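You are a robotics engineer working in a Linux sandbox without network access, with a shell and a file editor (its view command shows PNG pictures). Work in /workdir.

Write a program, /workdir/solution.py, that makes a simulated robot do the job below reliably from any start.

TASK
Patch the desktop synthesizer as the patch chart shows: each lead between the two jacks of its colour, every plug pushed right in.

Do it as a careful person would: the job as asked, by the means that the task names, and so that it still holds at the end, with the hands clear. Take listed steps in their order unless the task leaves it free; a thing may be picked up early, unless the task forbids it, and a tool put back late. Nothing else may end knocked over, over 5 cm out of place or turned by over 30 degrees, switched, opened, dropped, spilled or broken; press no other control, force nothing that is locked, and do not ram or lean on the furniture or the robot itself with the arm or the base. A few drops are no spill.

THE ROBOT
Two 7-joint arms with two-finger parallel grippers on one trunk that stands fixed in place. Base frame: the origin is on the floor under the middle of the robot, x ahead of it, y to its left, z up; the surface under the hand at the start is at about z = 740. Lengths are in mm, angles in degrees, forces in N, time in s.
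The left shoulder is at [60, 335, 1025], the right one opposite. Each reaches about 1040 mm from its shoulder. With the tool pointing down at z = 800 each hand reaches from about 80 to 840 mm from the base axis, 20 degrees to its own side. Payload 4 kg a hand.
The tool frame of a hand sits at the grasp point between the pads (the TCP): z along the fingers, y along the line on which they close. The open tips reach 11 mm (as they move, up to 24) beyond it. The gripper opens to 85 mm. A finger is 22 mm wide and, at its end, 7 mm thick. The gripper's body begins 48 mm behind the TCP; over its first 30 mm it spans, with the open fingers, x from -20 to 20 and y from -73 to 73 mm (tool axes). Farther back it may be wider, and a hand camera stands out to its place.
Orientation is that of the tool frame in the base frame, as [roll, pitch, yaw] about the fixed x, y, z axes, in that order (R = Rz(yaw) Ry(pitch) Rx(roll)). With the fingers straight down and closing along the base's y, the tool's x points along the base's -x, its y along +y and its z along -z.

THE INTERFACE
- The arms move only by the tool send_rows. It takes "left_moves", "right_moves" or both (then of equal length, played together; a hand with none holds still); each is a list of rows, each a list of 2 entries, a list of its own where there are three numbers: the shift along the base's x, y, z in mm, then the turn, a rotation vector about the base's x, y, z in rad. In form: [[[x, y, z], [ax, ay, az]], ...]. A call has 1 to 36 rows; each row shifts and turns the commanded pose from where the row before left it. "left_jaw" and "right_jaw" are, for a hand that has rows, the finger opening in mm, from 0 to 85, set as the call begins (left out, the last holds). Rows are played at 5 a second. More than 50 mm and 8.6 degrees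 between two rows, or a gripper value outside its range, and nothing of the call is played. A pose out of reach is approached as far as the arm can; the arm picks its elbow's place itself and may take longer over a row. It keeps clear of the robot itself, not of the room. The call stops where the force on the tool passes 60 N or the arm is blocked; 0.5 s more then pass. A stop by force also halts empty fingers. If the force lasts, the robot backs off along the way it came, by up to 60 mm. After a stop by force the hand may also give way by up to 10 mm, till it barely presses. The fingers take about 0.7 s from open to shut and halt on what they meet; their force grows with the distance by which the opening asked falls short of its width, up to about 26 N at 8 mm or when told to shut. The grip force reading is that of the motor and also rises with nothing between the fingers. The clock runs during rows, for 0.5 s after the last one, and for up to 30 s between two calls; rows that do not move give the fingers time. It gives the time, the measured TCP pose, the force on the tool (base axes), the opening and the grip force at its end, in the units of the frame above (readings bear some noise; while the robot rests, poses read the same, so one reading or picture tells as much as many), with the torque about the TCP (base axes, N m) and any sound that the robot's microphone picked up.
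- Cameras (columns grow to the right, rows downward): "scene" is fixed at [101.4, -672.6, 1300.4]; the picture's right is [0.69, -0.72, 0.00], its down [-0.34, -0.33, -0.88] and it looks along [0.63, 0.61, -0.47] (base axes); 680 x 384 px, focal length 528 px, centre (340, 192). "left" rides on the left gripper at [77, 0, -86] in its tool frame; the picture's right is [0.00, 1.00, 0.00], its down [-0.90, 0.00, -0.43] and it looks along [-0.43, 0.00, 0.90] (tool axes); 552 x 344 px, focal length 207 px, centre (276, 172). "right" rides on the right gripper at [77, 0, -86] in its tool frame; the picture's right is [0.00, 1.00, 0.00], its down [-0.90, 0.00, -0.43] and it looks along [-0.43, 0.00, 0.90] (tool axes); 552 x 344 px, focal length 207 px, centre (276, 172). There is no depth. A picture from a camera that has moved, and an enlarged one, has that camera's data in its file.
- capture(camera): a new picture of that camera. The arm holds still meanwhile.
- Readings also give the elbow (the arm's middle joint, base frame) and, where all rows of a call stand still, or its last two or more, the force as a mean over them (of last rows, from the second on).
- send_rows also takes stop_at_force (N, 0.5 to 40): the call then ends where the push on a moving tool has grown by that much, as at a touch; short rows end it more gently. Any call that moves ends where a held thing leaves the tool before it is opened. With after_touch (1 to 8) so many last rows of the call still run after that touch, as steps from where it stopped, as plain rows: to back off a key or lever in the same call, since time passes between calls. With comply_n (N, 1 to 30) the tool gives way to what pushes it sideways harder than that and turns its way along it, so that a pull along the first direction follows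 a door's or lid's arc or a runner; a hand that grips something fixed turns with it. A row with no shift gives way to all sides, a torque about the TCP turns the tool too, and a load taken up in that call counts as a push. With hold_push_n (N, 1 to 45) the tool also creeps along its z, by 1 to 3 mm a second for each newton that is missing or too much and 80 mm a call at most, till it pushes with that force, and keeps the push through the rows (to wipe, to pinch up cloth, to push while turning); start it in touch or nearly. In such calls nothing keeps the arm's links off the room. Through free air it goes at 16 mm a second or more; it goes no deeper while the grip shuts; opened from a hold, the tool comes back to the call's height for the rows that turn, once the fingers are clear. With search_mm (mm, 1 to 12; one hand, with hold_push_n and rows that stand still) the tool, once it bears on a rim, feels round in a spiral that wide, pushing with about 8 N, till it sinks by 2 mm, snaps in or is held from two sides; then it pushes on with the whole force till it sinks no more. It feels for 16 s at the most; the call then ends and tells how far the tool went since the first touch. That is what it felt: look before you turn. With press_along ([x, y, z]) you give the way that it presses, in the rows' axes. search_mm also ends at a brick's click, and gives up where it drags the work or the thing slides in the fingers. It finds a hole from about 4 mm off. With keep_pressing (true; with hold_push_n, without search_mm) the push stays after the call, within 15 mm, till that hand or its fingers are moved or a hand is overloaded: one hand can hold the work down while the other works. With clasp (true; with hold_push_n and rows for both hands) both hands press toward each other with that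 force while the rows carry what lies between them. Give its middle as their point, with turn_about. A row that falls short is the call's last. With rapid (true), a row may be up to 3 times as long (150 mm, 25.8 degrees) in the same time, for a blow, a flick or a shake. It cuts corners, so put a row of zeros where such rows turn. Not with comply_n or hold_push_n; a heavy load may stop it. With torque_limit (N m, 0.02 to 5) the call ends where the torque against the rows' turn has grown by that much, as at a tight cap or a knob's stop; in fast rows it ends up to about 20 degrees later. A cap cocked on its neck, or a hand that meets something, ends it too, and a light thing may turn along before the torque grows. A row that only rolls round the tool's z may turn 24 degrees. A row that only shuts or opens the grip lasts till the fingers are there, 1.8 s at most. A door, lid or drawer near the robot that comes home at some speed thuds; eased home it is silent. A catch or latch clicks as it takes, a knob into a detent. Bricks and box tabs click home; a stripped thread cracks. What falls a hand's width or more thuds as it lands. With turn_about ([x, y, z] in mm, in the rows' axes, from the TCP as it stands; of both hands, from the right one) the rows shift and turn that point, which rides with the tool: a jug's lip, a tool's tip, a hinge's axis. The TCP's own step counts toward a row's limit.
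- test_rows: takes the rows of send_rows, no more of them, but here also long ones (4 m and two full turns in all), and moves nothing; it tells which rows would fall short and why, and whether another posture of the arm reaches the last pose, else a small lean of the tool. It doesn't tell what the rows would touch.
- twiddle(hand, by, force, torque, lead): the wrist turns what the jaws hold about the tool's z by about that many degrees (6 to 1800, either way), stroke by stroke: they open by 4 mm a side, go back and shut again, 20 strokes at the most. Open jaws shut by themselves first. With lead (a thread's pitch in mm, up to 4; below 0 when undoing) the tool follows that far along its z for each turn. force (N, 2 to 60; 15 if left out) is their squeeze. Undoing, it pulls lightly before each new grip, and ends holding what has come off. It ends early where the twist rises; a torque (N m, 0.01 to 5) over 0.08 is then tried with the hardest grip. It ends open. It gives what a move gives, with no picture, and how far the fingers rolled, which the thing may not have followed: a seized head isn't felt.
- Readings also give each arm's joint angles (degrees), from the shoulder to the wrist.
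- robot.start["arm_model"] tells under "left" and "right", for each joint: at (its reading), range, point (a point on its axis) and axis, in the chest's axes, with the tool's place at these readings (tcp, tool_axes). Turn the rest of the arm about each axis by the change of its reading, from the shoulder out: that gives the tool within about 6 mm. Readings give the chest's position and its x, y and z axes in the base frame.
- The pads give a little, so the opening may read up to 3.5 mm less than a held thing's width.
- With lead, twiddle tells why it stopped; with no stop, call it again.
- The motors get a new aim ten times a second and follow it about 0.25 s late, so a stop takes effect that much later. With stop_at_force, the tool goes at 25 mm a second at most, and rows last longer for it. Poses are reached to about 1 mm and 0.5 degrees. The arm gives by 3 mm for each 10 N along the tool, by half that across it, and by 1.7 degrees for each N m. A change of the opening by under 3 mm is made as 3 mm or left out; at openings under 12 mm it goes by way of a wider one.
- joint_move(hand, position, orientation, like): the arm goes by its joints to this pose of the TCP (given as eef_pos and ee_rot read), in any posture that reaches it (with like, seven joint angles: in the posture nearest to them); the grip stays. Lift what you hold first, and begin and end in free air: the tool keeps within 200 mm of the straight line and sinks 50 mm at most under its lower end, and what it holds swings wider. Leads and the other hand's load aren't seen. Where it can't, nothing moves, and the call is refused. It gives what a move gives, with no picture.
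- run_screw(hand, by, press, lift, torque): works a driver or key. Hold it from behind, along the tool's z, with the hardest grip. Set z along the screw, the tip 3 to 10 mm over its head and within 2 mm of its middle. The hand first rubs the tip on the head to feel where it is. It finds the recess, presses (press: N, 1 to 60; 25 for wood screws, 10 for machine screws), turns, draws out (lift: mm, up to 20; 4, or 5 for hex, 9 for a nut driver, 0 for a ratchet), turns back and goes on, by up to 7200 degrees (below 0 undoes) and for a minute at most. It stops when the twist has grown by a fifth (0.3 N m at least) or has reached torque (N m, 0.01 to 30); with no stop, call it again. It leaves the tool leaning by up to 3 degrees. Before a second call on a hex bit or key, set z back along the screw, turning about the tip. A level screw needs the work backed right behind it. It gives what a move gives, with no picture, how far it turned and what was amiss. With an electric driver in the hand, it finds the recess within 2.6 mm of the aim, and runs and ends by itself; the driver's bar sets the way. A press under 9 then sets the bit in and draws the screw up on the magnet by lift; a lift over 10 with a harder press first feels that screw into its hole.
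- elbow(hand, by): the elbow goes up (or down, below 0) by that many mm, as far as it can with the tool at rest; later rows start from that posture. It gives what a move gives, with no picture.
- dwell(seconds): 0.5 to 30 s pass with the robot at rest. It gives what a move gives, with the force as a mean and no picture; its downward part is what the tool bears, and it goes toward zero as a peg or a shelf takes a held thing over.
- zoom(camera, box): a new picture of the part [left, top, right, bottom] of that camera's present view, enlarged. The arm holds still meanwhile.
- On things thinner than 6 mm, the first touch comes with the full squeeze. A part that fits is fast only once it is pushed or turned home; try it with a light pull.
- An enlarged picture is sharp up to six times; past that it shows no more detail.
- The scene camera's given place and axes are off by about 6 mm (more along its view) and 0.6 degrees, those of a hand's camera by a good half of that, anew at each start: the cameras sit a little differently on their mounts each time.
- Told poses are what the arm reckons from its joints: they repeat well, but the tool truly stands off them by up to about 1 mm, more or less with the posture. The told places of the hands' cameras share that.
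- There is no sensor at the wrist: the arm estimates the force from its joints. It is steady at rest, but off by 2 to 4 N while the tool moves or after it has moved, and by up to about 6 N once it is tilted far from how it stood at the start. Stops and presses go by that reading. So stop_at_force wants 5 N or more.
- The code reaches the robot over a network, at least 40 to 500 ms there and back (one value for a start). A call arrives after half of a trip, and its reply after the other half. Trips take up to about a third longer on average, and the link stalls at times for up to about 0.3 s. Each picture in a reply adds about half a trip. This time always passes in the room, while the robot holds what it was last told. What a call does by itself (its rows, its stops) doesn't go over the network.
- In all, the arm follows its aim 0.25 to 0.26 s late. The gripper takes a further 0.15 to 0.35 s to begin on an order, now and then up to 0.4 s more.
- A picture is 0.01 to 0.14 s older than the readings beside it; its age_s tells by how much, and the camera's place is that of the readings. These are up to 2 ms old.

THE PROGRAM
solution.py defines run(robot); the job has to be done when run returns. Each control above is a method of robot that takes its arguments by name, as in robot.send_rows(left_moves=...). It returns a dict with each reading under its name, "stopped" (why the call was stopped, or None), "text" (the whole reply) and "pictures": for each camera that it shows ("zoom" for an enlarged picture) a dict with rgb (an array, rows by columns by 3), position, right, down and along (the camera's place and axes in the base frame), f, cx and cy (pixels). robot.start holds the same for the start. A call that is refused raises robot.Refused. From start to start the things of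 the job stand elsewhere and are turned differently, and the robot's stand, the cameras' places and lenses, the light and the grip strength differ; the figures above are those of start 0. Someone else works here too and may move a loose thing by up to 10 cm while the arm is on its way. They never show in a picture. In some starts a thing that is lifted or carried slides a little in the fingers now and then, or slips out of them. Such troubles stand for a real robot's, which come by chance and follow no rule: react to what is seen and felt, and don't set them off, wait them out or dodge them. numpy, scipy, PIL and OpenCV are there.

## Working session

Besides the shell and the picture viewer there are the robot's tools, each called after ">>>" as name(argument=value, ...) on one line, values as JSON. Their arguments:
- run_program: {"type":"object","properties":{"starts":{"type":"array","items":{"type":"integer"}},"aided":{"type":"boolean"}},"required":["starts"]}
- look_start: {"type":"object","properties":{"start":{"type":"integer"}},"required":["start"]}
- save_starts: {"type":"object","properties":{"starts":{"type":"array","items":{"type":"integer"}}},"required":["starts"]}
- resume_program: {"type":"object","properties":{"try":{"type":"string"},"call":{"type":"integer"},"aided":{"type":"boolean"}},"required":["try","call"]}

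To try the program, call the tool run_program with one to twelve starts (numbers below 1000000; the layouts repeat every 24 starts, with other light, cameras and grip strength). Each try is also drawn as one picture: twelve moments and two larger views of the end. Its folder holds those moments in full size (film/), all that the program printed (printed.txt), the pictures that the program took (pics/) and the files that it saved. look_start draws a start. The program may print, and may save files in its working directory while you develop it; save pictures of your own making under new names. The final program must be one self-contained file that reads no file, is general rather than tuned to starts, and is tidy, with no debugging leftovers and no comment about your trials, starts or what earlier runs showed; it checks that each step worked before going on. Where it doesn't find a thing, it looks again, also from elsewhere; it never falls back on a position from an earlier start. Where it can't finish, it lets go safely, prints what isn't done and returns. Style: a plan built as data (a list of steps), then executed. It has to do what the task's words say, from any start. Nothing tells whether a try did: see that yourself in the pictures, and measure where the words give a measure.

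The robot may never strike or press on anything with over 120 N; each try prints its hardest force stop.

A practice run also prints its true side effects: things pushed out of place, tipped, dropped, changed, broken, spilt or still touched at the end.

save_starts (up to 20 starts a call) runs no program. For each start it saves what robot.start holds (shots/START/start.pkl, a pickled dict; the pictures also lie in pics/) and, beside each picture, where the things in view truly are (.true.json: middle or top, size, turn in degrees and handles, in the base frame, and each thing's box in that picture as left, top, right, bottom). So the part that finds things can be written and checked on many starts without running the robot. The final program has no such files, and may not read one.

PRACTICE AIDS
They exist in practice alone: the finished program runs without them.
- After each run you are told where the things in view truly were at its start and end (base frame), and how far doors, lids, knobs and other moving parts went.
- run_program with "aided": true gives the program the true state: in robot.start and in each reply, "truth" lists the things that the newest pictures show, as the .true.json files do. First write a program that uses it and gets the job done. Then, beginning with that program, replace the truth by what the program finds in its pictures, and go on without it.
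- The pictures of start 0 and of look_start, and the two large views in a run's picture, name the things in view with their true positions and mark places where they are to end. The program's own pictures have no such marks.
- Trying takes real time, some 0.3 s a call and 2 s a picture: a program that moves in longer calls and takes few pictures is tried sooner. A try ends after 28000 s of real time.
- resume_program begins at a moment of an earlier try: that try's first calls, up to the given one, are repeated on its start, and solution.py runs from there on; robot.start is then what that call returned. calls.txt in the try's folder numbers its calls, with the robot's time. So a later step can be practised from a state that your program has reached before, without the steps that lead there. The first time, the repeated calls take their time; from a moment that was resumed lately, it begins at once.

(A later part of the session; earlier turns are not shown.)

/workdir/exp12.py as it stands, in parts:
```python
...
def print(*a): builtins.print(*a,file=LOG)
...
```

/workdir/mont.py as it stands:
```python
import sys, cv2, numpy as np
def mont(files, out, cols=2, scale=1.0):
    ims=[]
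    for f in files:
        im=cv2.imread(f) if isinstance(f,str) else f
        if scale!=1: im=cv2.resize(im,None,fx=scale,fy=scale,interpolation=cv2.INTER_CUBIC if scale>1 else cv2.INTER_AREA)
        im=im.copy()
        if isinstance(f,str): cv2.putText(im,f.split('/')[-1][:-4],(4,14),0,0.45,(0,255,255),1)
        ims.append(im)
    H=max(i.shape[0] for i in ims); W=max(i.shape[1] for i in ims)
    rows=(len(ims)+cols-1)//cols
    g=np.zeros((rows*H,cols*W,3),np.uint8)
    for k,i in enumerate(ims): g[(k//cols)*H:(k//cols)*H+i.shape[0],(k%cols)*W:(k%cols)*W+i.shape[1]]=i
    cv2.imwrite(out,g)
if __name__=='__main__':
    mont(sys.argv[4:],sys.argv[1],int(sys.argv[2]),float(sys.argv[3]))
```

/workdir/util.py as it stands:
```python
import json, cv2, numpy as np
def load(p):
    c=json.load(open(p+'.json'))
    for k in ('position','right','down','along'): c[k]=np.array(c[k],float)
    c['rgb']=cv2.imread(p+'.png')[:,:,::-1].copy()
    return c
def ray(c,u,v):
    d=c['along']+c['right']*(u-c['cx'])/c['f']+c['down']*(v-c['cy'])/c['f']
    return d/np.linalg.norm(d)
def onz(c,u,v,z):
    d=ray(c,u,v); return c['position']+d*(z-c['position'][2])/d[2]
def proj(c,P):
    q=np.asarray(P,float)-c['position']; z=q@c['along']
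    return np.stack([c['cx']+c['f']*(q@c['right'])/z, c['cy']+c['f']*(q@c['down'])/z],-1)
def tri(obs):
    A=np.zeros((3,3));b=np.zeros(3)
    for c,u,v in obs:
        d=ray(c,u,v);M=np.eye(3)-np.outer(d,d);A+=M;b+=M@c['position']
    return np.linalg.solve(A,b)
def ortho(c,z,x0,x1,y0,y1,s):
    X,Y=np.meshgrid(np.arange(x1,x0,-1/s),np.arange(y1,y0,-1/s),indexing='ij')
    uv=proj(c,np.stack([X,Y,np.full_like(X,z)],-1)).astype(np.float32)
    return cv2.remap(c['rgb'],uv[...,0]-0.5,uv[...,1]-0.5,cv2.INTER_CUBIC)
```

View /workdir/v/a.png

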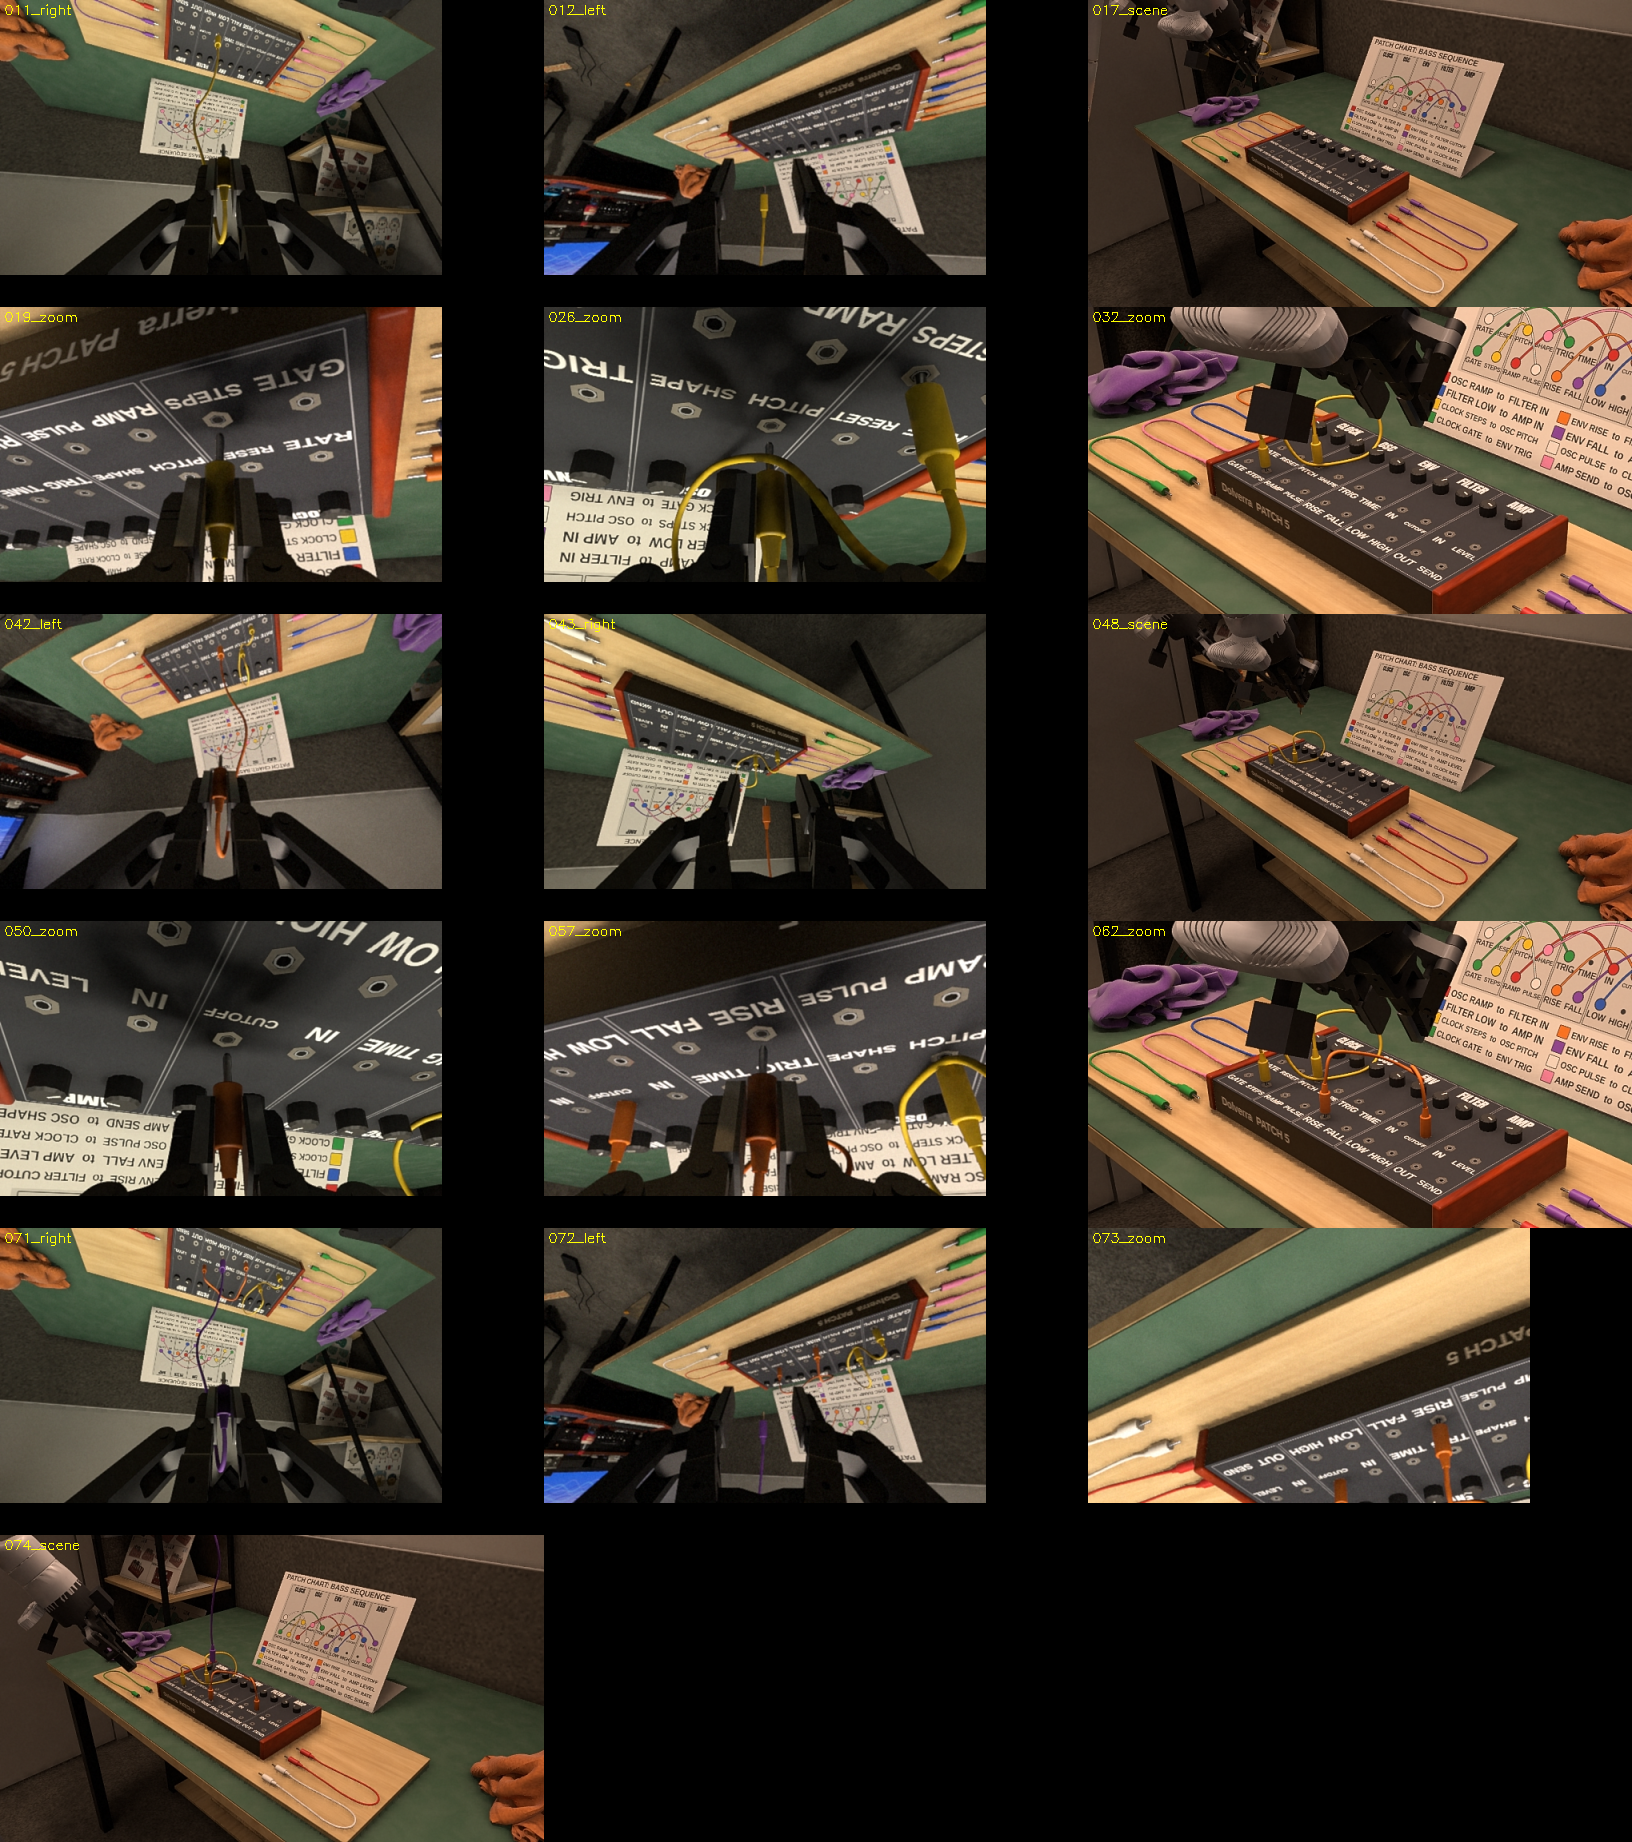

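```bash
cd /workdir && cat > d11.py <<'E'
import pickle,sys,cv2,numpy as np
from util import *
from mont import mont
S11=[2,4,6,7,8,9,10,11,13,17,18,20]
def get(s):
    log,(c,u,v),truth=pickle.load(open(f'runs/011_start{s}/log.pkl','rb'))
    D={}
    for e in log:
        p=e['pic']
        for k in ('position','right','down','along'): p[k]=np.array(p[k],float)
        p['pose']=e['pose']; p['hand']=e['hand']; p['width']=e['width']; D[e['tag'],e['hand']]=p
    return D,c,u,v,truth
E
python3 - <<'E'
from d11 import *
ims=[];ims2=[]
for s in S11:
    D,c,u,v,_=get(s)
    for h in ('left','right'):
        ims.append(ortho(D['over',h],799.5,c[0]-150,c[0]+150,c[1]-260,c[1]+260,0.7)[:,:,::-1])
    ims2.append(ortho(D['p1','left'],799.5,c[0]-90,c[0]+20,c[1]-40,c[1]+180,2.5)[:,:,::-1])
mont(ims,'v/a.png',4); mont(ims2,'v/b.png',3)
print({k:v for k,v in D['p1','left'].items() if k!='rgb'})
E
```

```text
{'position': array([538.1, 131.4, 969.5]), 'right': array([ 1.5e-03,  1.0e+00, -6.0e-04]), 'down': array([ 0.7936, -0.0009,  0.6085]), 'along': array([ 0.6085, -0.0013, -0.7936]), 'f': 417.8, 'cx': 356.6, 'cy': 192.1, 'age_s': 0.019, 'pose': (array([630.2, 130.2, 900.5]), array([[-0.97778175,  0.00211118,  0.20961488],
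       [ 0.00170655,  0.99999632, -0.00211118],
       [-0.20961856, -0.00170655, -0.97778175]])), 'hand': 'left', 'width': 85.1}
```

View /workdir/v/a.png

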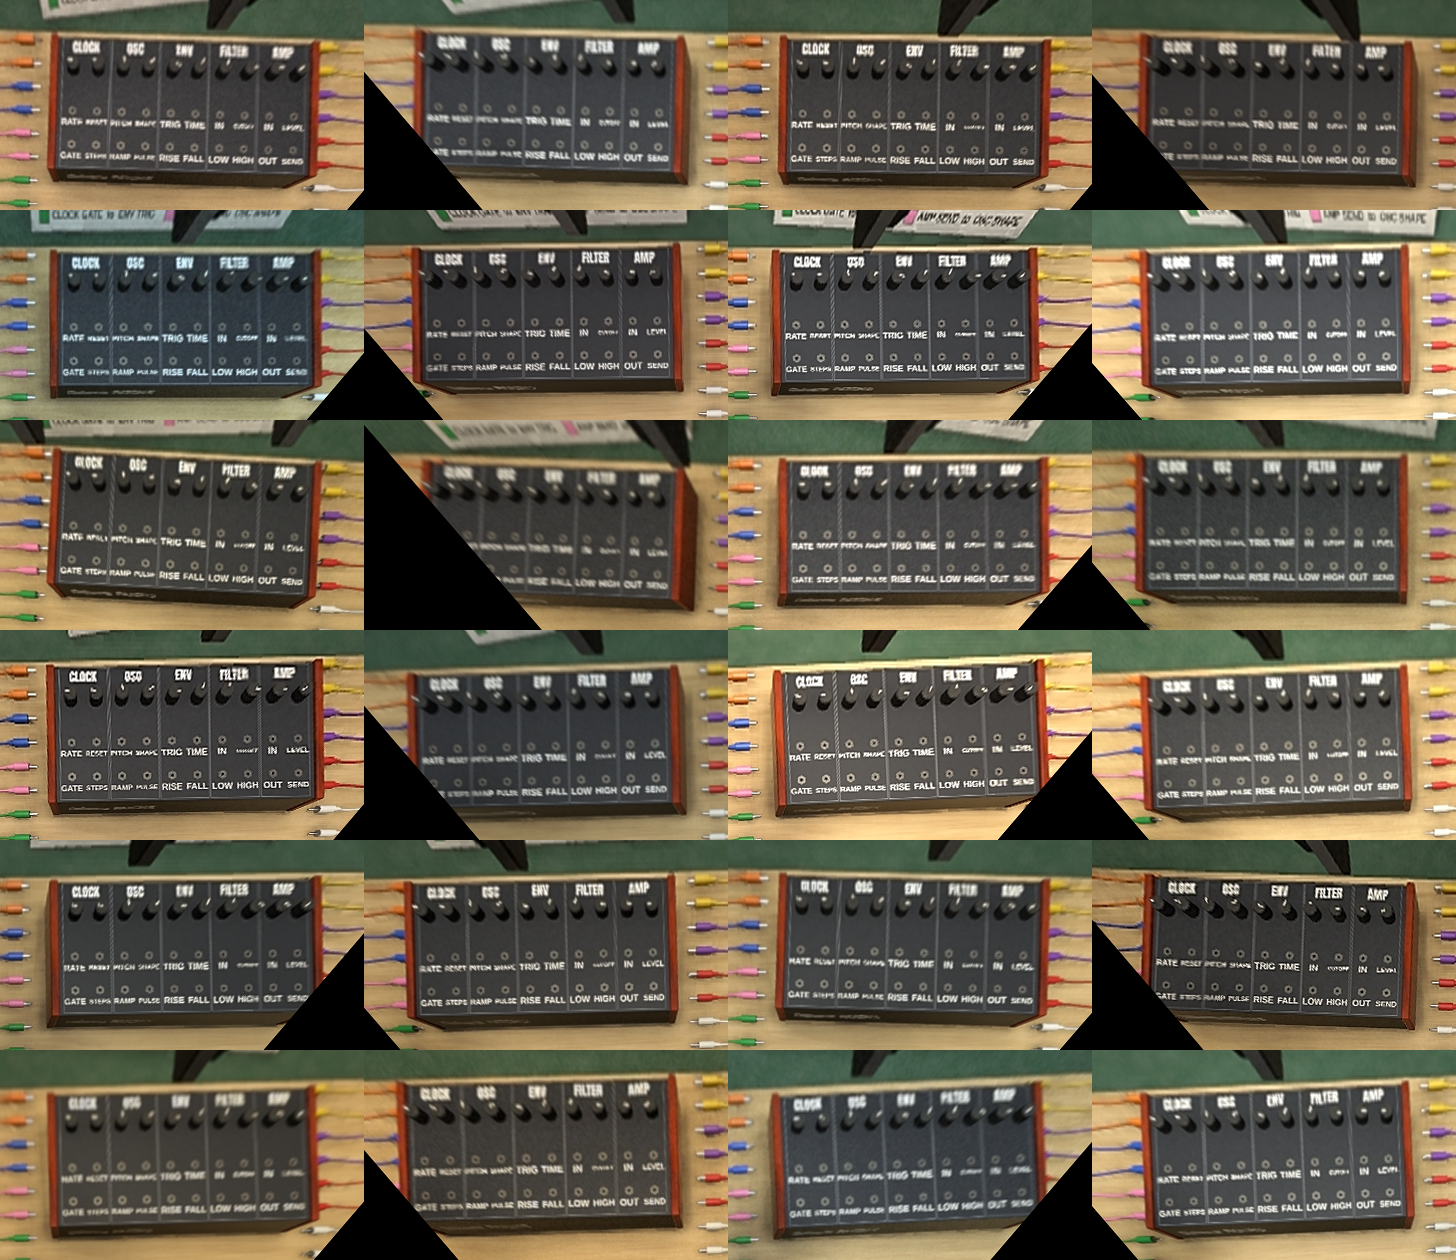

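View /workdir/v/b.png

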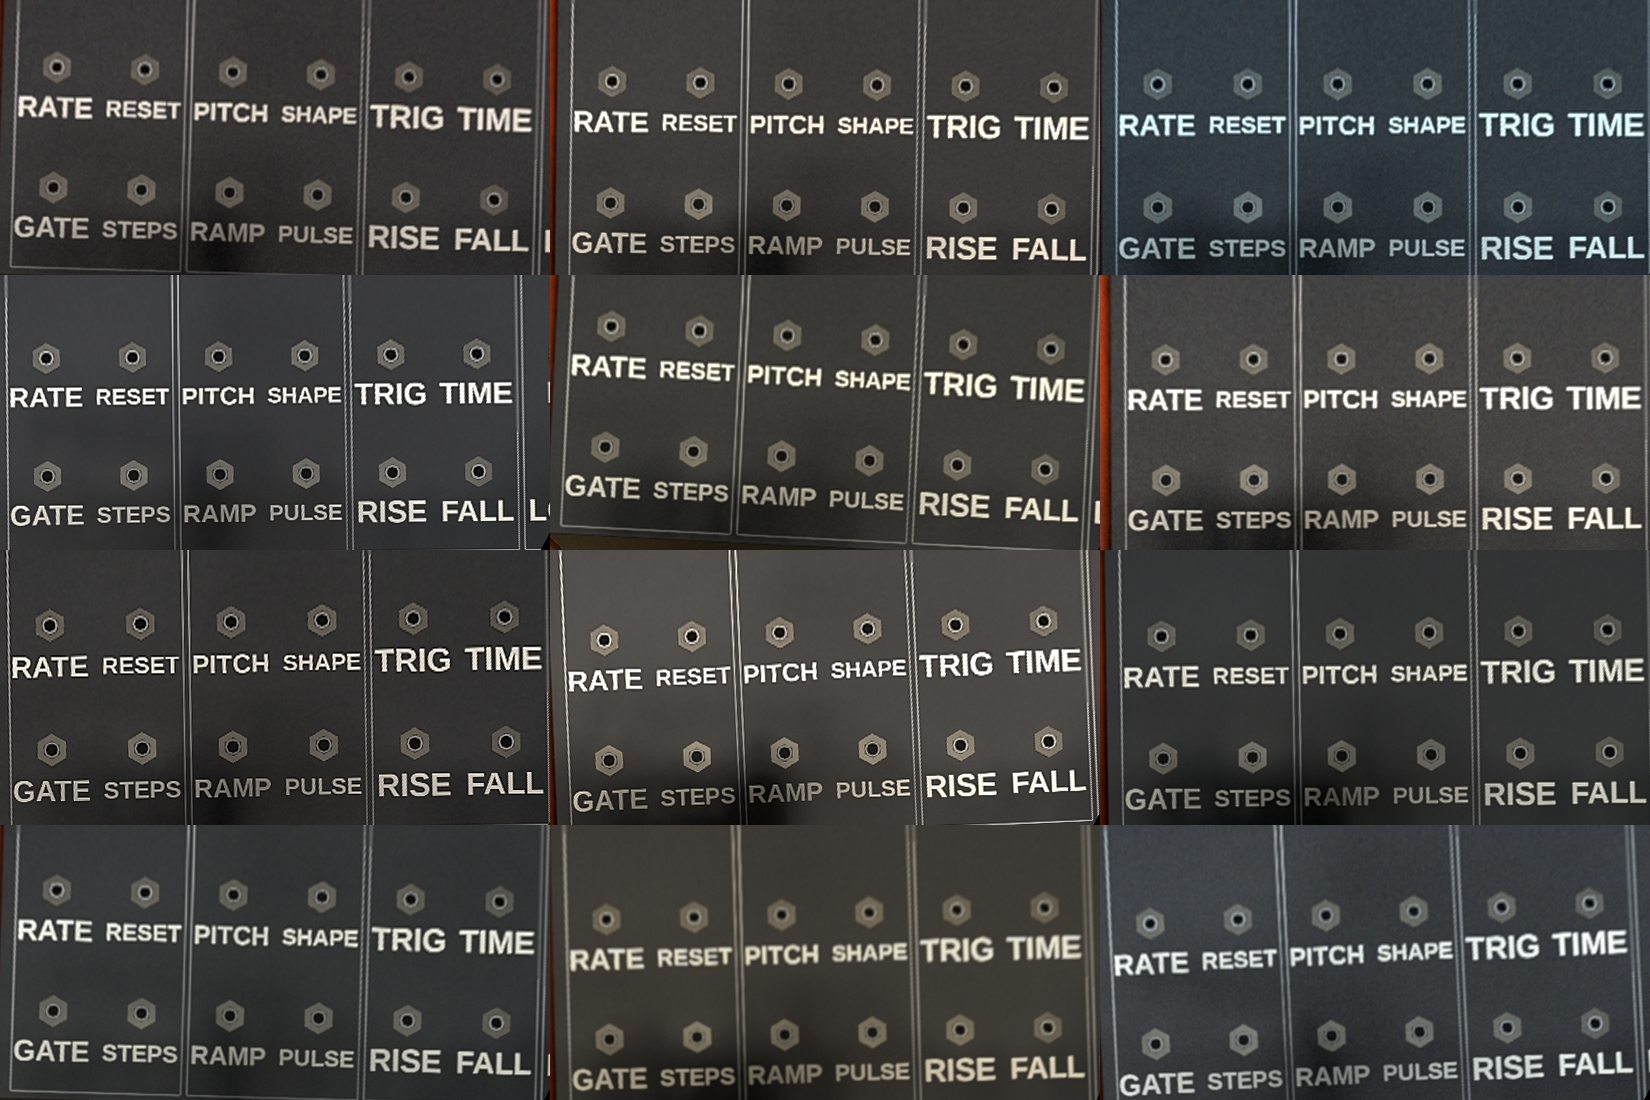

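```bash
cd /workdir && cat > vis1.py <<'E'
import numpy as np, cv2
from scipy.spatial.transform import Rotation
from scipy.optimize import least_squares
UP=np.array([0.,0.,1.])
def unit(v):
    v=np.asarray(v,float); return v/np.linalg.norm(v,axis=-1,keepdims=True)
def about_z(d): return Rotation.from_euler('z',d,degrees=True).as_matrix()
class View:
    def __init__(s,pic,hand,mount):
        s.rgb=pic['rgb'].astype(np.float32); s.hand=hand
        s.f,s.centre=pic['f'],np.array([pic['cx'],pic['cy']])
        s.told=np.array(pic['position'],float),np.stack([pic['right'],pic['down'],pic['along']],1)
        s.mount(mount)
    def mount(s,error):
        p,R=s.told
        s.eye=p+R@error[:3]; s.axes=R@Rotation.from_rotvec(np.radians(error[3:])).as_matrix()
    def project(s,P):
        q=(np.asarray(P)-s.eye)@s.axes
        return s.centre+s.f*q[...,:2]/np.maximum(q[...,2:],1e-3)
    def ray(s,uv):
        q=(np.asarray(uv)-s.centre)/s.f
        return unit(np.concatenate([q,np.ones_like(q[...,:1])],-1)@s.axes.T)
    def sample(s,P,image=None):
        image=s.rgb if image is None else image
        uv=(s.project(P)-0.5).astype(np.float32)
        flat=uv.reshape(-1,2); n=len(flat)
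        flat=np.resize(flat,(-(-n//1024),1024,2))
        out=cv2.remap(image,flat,None,cv2.INTER_LINEAR,borderValue=(np.nan,)*4)
        return out.reshape((-1,)+image.shape[2:])[:n].reshape(uv.shape[:-1]+image.shape[2:])
def grid(centre,yaw,half_x,half_y,step):
    x=np.arange(-round(half_x/step),round(half_x/step)+1)*step; y=np.arange(-round(half_y/step),round(half_y/step)+1)*step
    local=np.stack(np.broadcast_arrays(x[:,None],y[None,:],0.),-1)
    return np.asarray(centre)+local@about_z(yaw).T
PANEL_Z=799.5
def find_synth(views):
    best=(-9,None)
    for yaw in range(-12,13,2):
        P=grid([700,80,PANEL_Z],yaw,260,480,2.)
        red=[];dark=[]
        for v in views:
            c=v.sample(P); total=c.sum(-1)+10
            red.append(np.clip((c[...,0]/total-0.45)/0.1,0,1))
            dark.append(np.clip((0.75-total/np.nanpercentile(total,90))/0.15,0,1)*np.clip((0.5-np.ptp(c,axis=-1)/(c.max(-1)+5))/0.1,0,1))
        red,dark=(np.nan_to_num(np.fmax.reduce(np.array(m))) for m in (red,dark))
        cheek=cv2.blur(red,(4,94))-0.5*cv2.blur(red,(4,120))
        score=np.minimum(np.roll(cheek,92,1),np.roll(cheek,-92,1))*2+cv2.blur(dark,(176,94))
        k=np.unravel_index(score.argmax(),score.shape)
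        if score[k]>best[0]: best=(score[k],P[k],yaw)
    return best
LATT=np.array([[(-58,-10)[r],157.5-35*c,0] for r in range(2) for c in range(10)],float)
def ring(step):
    r=np.hypot(*np.mgrid[-8:8.01:step,-8:8.01:step])
    return (np.clip((r-1.9)/0.6+0.5,0,1)*(1-0.65*np.clip((r-5.5)/0.6+0.5,0,1))).astype(np.float32)
def ring_map(view,P,step):
    g=np.sqrt(view.sample(P).sum(-1)); T=ring(step); m=T.shape[0]//2
    out=cv2.matchTemplate(np.nan_to_num(g),T,cv2.TM_CCOEFF_NORMED)
    out=np.pad(out,m); out[cv2.dilate(np.isnan(g).astype(np.uint8),np.ones_like(T,np.uint8))>0]=0
    return out
def find_lattice(views,centre,yaw):
    best=(-9,)
    P=grid(centre,yaw,110,200,0.5); maps=[cv2.dilate(ring_map(v,P,0.5),np.ones((7,7),np.uint8)) for v in views]
    M=np.clip(np.max(maps,0),0,1)**2
    dx,dy=np.mgrid[-25:25.1,-14:14.1]
    for turn in np.arange(-4,4.1,0.5):
        L=LATT@about_z(turn).T
        i=np.rint((dx[...,None]+L[:,0]+110)*2).astype(int); j=np.rint((dy[...,None]+L[:,1]+200)*2).astype(int)
        sc=cv2.blur(M[i,j].mean(-1),(3,3)); k=np.unravel_index(sc.argmax(),sc.shape)
        if sc[k]>best[0]: best=(sc[k],centre+about_z(yaw)@[dx[k],dy[k],0],yaw+turn)
    return best
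def spot_jacks(view,jacks,radius=7):
    found=[]
    for n,J in enumerate(jacks):
        d=J-view.eye
        if -d[2]/np.linalg.norm(d)<0.45: continue
        P=grid(J,0,8+radius,8+radius,0.25); M=cv2.GaussianBlur(ring_map(view,P,0.25),(0,0),1)
        i,j=np.unravel_index(M.argmax(),M.shape)
        if M[i,j]<0.6: continue
        a=(M[i+1,j]-M[i-1,j])/(2*(2*M[i,j]-M[i+1,j]-M[i-1,j])); b=(M[i,j+1]-M[i,j-1])/(2*(2*M[i,j]-M[i,j+1]-M[i,j-1]))
        found.append((n,view.project(P[i,j]+0.25*np.array([a,b,0])),M[i,j]))
    return found
def adjust(views,sights,centre,yaw,free=False):
    def unpack(x):
        L=LATT.copy()
        if free: L[:,1]*=1+x[-2]; L[:10,0]+=x[-1]
        return x[:3]+L@about_z(x[3]).T,{'left':x[4:10],'right':x[10:16]}
    def res(x):
        J,m=unpack(x); out=[x[4:16]/np.tile([2.5]*3+[0.3]*3,2)]
        for k,(v,S) in enumerate(zip(views,sights)):
            slack=x[16+6*k:22+6*k]; v.mount(m[v.hand]+slack); out.append(slack/np.array([0.4]*3+[0.06]*3))
            if S:
                Q=J[[s[0] for s in S]]; d=np.linalg.norm(Q-v.eye,axis=1,keepdims=True)
                e=((v.project(Q)-np.array([s[1] for s in S]))*d/v.f/0.25).ravel()
                out.append(e/(1+(e/3)**2)**0.25)
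        return np.concatenate(out)
    x=least_squares(res,np.r_[centre,yaw,np.zeros(12+6*len(views)+2*free)]).x
    return x,res(x)
E
cat > t1.py <<'E'
from d11 import *
from vis1 import *
import time
np.set_printoptions(precision=2,suppress=True,linewidth=200)
H=('left','right'); out={}
for s in S11:
    D,c,u,v,_=get(s); t=time.time()
    V={k:View(p,k[1],np.zeros(6)) for k,p in D.items()}
    sc,C,yaw=find_synth([V['over',h] for h in H])
    sc2,C2,yaw2=find_lattice([V['p1',h] for h in H],C,yaw)
    print(s,'coarse',round(float(sc),2),(C-c)[:2],yaw,'latt',round(float(sc2),2),(C2-c)[:2],yaw2,'true',round(np.degrees(np.arctan2(u[1],u[0])),1),round(time.time()-t,1))
    for tags in (('p1','p2','p3'),('p1','p2')):
        if s in (10,17) and 'p3' in tags: pass
        vs=[V[t,h] for t in tags for h in H]
        for w in vs: w.mount(np.zeros(6))
        J=C2+LATT@about_z(yaw2).T
        S=[spot_jacks(w,J) for w in vs]
        x,r=adjust(vs,S,C2,yaw2,True)
        print('   ',[len(q) for q in S],x[:3]-c,round(x[3],2),x[4:10],x[10:16],x[-2]*35,x[-1].round(2),r.std().round(2))
        out[s,len(tags)]=x
pickle.dump(out,open('v/ba.pkl','wb'))
E
python3 t1.py 2>&1 | cut -c1-220
```

```text
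2 coarse 1.96 [-1.75  0.11] -2 latt 0.71 [ 0.18 -1.96] -1.0 true -1.7 1.5
    [13, 13, 11, 11, 11, 1] [-2.53 -0.01 46.23] -1.55 [ 0.44 -1.74 -0.21 -0.2   0.08 -0.07] [ 3.03 -1.77 -2.77  0.36  0.19  0.01] 0.029405589827324437 -0.04 0.26
    [13, 13, 11, 11] [-2.16 -0.18 46.7 ] -1.55 [ 0.13 -0.96 -0.04 -0.18  0.13 -0.04] [ 2.9  -1.19 -2.51  0.37  0.2   0.01] -0.02089350515243727 0.03 0.24
4 coarse 2.01 [-9.5 -2. ] 0 latt 0.8 [-4.5 -3. ] -0.5 true -0.6 1.2
    [13, 13, 11, 11, 11, 1] [-2.4  -0.05 46.44] -0.41 [ 1.65  2.8   1.15  0.34  0.36 -0.31] [ 2.89  2.41  0.2  -0.2   0.13 -0.69] 0.1352418751890813 -0.19 0.36
    [13, 13, 11, 11] [-2.74 -0.65 46.48] -0.69 [ 1.77  2.7   1.55  0.23  0.2  -0.09] [ 3.35  1.89 -0.22 -0.16 -0.02 -0.5 ] 0.10675088908973894 -0.16 0.32
6 coarse 2.03 [8.  0.5] 0 latt 0.71 [ 0.  -0.5] 1.5 true 0.3 1.1
    [13, 13, 11, 11, 12, 11] [-2.71 -0.2  47.37] 0.65 [-0.08  0.59  4.64 -0.08  0.33 -0.47] [ 0.72 -1.96 -3.01 -0.03  0.05  0.05] -0.06583299376348763 0.1 0.35
    [13, 13, 11, 11] [-1.94  0.05 47.82] 0.58 [ 0.9   1.31  4.04 -0.13  0.3  -0.39] [ 0.67 -1.24 -3.8  -0.01  0.03  0.11] 0.08456749725005054 -0.09 0.28
7 coarse 2.11 [-1.88  7.95] 2 latt 0.53 [-2.6  -0.08] 1.0 true 0.6 1.3
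    [12, 13, 11, 11, 12, 12] [-0.54  0.79 45.39] 0.64 [-4.21 -0.42 -3.19 -0.27  0.12 -0.  ] [1.   0.83 2.74 0.04 0.14 0.37] 0.06491634801938788 -0.07 0.41
    [12, 13, 11, 11] [-0.21  0.65 45.79] 0.67 [-4.04 -0.28 -3.58 -0.31  0.06 -0.05] [0.58 1.53 2.11 0.06 0.11 0.3 ] 0.15192794924842715 -0.2 0.32
8 coarse 2.03 [-3.98 -1.99] -4 latt 0.61 [-0.99 -2.2 ] -4.0 true -2.4 1.2
    [13, 13, 12, 11, 11, 12] [-1.24 -1.1  45.46] -2.84 [ 1.61 -2.64  0.75 -0.08 -0.12 -0.09] [-0.13  1.5  -5.08 -0.07 -0.38  0.61] -0.14459658675931286 0.22 0.33
    [13, 13, 12, 11] [-2.48 -0.9  45.77] -2.55 [-0.23 -3.18  1.73  0.01  0.03 -0.29] [ 0.27  1.17 -3.29 -0.16 -0.21  0.39] -0.4975109495186586 0.72 0.27
9 coarse 2.08 [-2. -1.] 0 latt 0.54 [-3. -4.] 0.5 true 0.0 1.2
    [13, 9, 11, 7, 12, 11] [-2.26 -0.07 46.88] 0.22 [ 3.07  0.97  1.01 -0.13  0.01  0.04] [-2.27 -1.2   1.82 -0.03  0.32 -0.3 ] -0.09865094529675626 0.05 0.44
    [13, 9, 11, 7] [-2.17 -0.28 46.65] 0.05 [ 3.25  1.01  1.55 -0.17 -0.04  0.18] [-1.9  -0.82  1.5   0.18  0.23 -0.13] -0.11867869095561384 0.05 0.37
10 coarse 2.03 [-6.   1.5] 0 latt 0.41 [0.  0.5] 0.0 true 0.8 1.4
    [13, 13, 10, 11, 12, 11] [-1.36  0.73 47.76] 0.88 [-0.14 -0.95  1.01  0.15  0.19  0.16] [-2.66  1.27  5.11  0.03  0.33  0.52] 0.4192490815151169 -0.6 0.43
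    [13, 13, 10, 11] [-0.15  0.8  48.09] 0.87 [ 0.88 -0.16 -0.    0.13  0.22  0.19] [-3.22  1.63  3.96 -0.11  0.28  0.53] 0.694611287477479 -0.99 0.35
11 coarse 2.11 [ 1.68 -1.96] 2 latt 0.66 [-2.35 -1.1 ] 1.0 true 2.1 1.6
    [13, 13, 11, 11, 12, 12] [-1.13 -0.67 45.72] 1.79 [-0.49 -0.85 -0.37 -0.14 -0.19  0.53] [ 0.45  1.57  1.68 -0.06 -0.01  0.38] 0.10379727385565284 -0.13 0.41
    [13, 13, 11, 11] [-1.36 -0.22 45.44] 2.08 [-0.67 -1.42 -1.41 -0.03 -0.07  0.31] [-0.3   1.33  1.42 -0.14  0.17  0.17] 0.2291241832323328 -0.3 0.19
13 coarse 2.08 [-2.83  4.69] 2 latt 0.49 [-2.87  5.69] 1.0 true 0.9 1.6
    [2, 13, 4, 11, 3, 11] [-3.38  0.18 47.33] 1.08 [ 0.85  0.81  0.87  0.13  0.01 -0.16] [-3.12  0.28  2.03 -0.03 -0.26  0.26] -0.1752623919007426 0.15 0.28
    [2, 13, 4, 11] [-3.17  1.42 46.81] 1.14 [ 1.75  0.44  0.04  0.17  0.11 -0.12] [-2.35  0.18  2.22 -0.04 -0.23  0.21] -0.09660738459896968 0.04 0.27
17 coarse 2.0 [ 1.62 -2.81] -2 latt 0.57 [-2.38 -2.67] -2.5 true -2.0 1.6
    [13, 13, 11, 11, 12, 11] [-1.47  0.59 46.32] -1.92 [ 1.8  -0.82 -0.28 -0.18  0.06  0.33] [ 3.41  2.25  1.93  0.03  0.31 -0.  ] 0.23254818013455447 -0.33 0.22
    [13, 13, 11, 11] [-1.44 -0.38 46.5 ] -1.97 [ 1.23 -0.47 -0.44 -0.17  0.02  0.35] [2.57 2.1  1.27 0.02 0.28 0.03] 0.29567764931448026 -0.41 0.22
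18 coarse 2.1 [-2.48  3.14] 2 latt 0.53 [-3.38  0.11] 1.5 true 1.7 1.5
    [13, 5, 11, 0, 12, 11] [-2.87 -0.43 47.56] 1.29 [-0.57  1.4  -1.38 -0.22 -0.04  0.24] [-2.42 -4.39  3.38  0.28  0.04  0.22] 0.0666454965433432 -0.16 0.39
    [13, 5, 11, 0] [-1.47  1.29 49.23] 1.44 [ 1.01  3.43 -1.82 -0.13  0.01  0.08] [-0.85 -2.29  3.35  0.09  0.02 -0.01] 0.06256351180035301 -0.05 0.28
20 coarse 2.03 [-5.77 -2.25] 4 latt 0.54 [-1.64 -3.97] 2.5 true 2.7 1.5
    [13, 13, 11, 12, 12, 11] [-1.48  0.35 45.49] 2.66 [-1.87  0.73 -0.51  0.06  0.06  0.05] [ 3.29  0.52  0.24  0.07  0.18 -0.06] 0.20980846169988807 -0.33 0.25
    [13, 13, 11, 12] [-1.23  0.45 45.43] 2.62 [-1.29  0.71 -1.03  0.04  0.03  0.05] [ 3.22  0.47 -0.43  0.04  0.14 -0.04] 0.33853495626603736 -0.51 0.18
```

```bash
cd /workdir && python3 - <<'E'
from d11 import *
ims=[]
for s in S11:
    D,c,u,v,tr=get(s)
    for h in ('left','right'):
        ims.append(D['chart',h]['rgb'][:,:,::-1])
mont(ims,'v/a.png',4,0.7)
import json,glob
names=set()
for s in range(24):
    for f in glob.glob(f'shots/{s}/pics/*.true.json'):
        j=json.load(open(f))
        for t in (j if isinstance(j,list) else j.get('things',[])): names.add(t['name'])
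print(names)
E
```

```text
{'red synth lead', 'blue patch plug', 'green synth lead', 'yellow patch plug', 'orange synth lead', 'red patch plug', 'orange patch plug', 'yellow synth lead', 'purple synth lead', 'blue synth lead', 'green patch plug', 'purple patch plug'}
```

View /workdir/v/a.png

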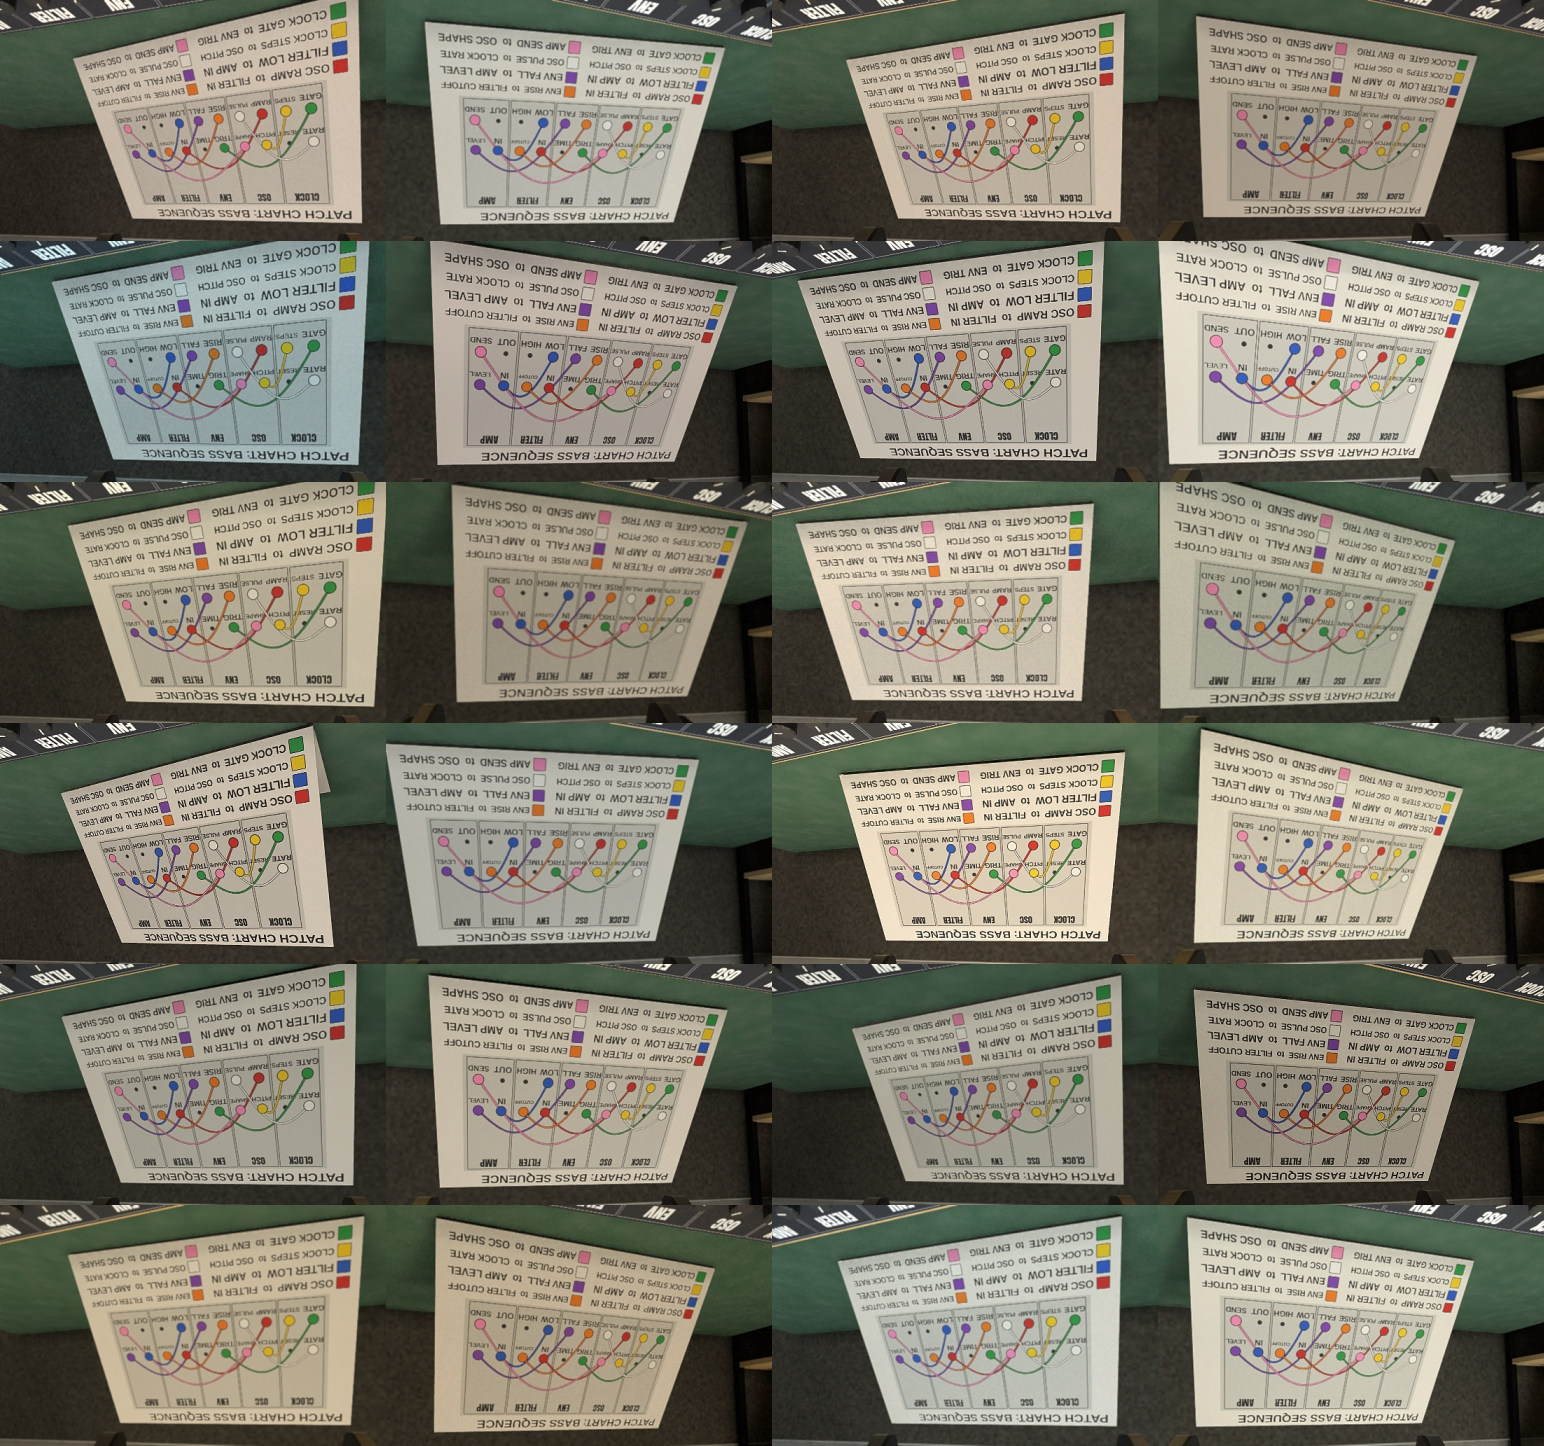

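```bash
cd /workdir && cat > vis2.py <<'E'
from vis1 import *
def disc(d): return cv2.getStructuringElement(cv2.MORPH_ELLIPSE,(d,d))
def largest_hull(mask):
    shapes=cv2.findContours(mask.astype(np.uint8),cv2.RETR_EXTERNAL,cv2.CHAIN_APPROX_SIMPLE)[0]
    return cv2.convexHull(max(shapes,key=cv2.contourArea)) if shapes else None
def chart_diagram(view):
    rgb=cv2.GaussianBlur(view.rgb,(0,0),0.8); grey=rgb.min(-1).astype(np.uint8)
    bright=cv2.threshold(grey,0,1,cv2.THRESH_OTSU)[1]
    hull=largest_hull(cv2.morphologyEx(bright,cv2.MORPH_OPEN,disc(5)))
    if hull is None: return None
    sheet=cv2.erode(cv2.fillConvexPoly(np.zeros_like(grey),hull,1),disc(7))>0
    v,u=np.mgrid[:grey.shape[0],:grey.shape[1]]/300.
    terms=np.stack([np.ones_like(u),u,v,u*u,u*v,v*v],-1)
    paper=sheet&(bright>0)
    for _ in range(12):
        white=terms@np.linalg.lstsq(terms[paper],rgb[paper],rcond=None)[0]
        ratio=rgb/np.maximum(white,1)
        paper=sheet&(ratio.mean(-1)>0.975)&(ratio.min(-1)>0.9)
    level=cv2.medianBlur(np.clip(ratio.max(-1)*200,0,255).astype(np.uint8),5)/200
    grey_field=sheet&(level<0.94)&(level>0.6)&(np.ptp(ratio,axis=-1)<0.15)
    field=cv2.morphologyEx(grey_field.astype(np.uint8),cv2.MORPH_OPEN,disc(3))
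    return ratio,level,field
E
python3 - <<'E'
from d11 import *
from vis2 import *
ims=[]
for s in S11[:12:2]:
    D,c,u,v,tr=get(s)
    for h in ('left','right'):
        ratio,level,field=chart_diagram(View(D['chart',h],h,np.zeros(6)))
        ims.append(np.clip((ratio[:,:,::-1]-0.6)*500,0,255).astype(np.uint8))
        ims.append(np.dstack([field*255]*3))
mont(ims,'v/a.png',4,0.7)
E
```

```text
(no output)
```

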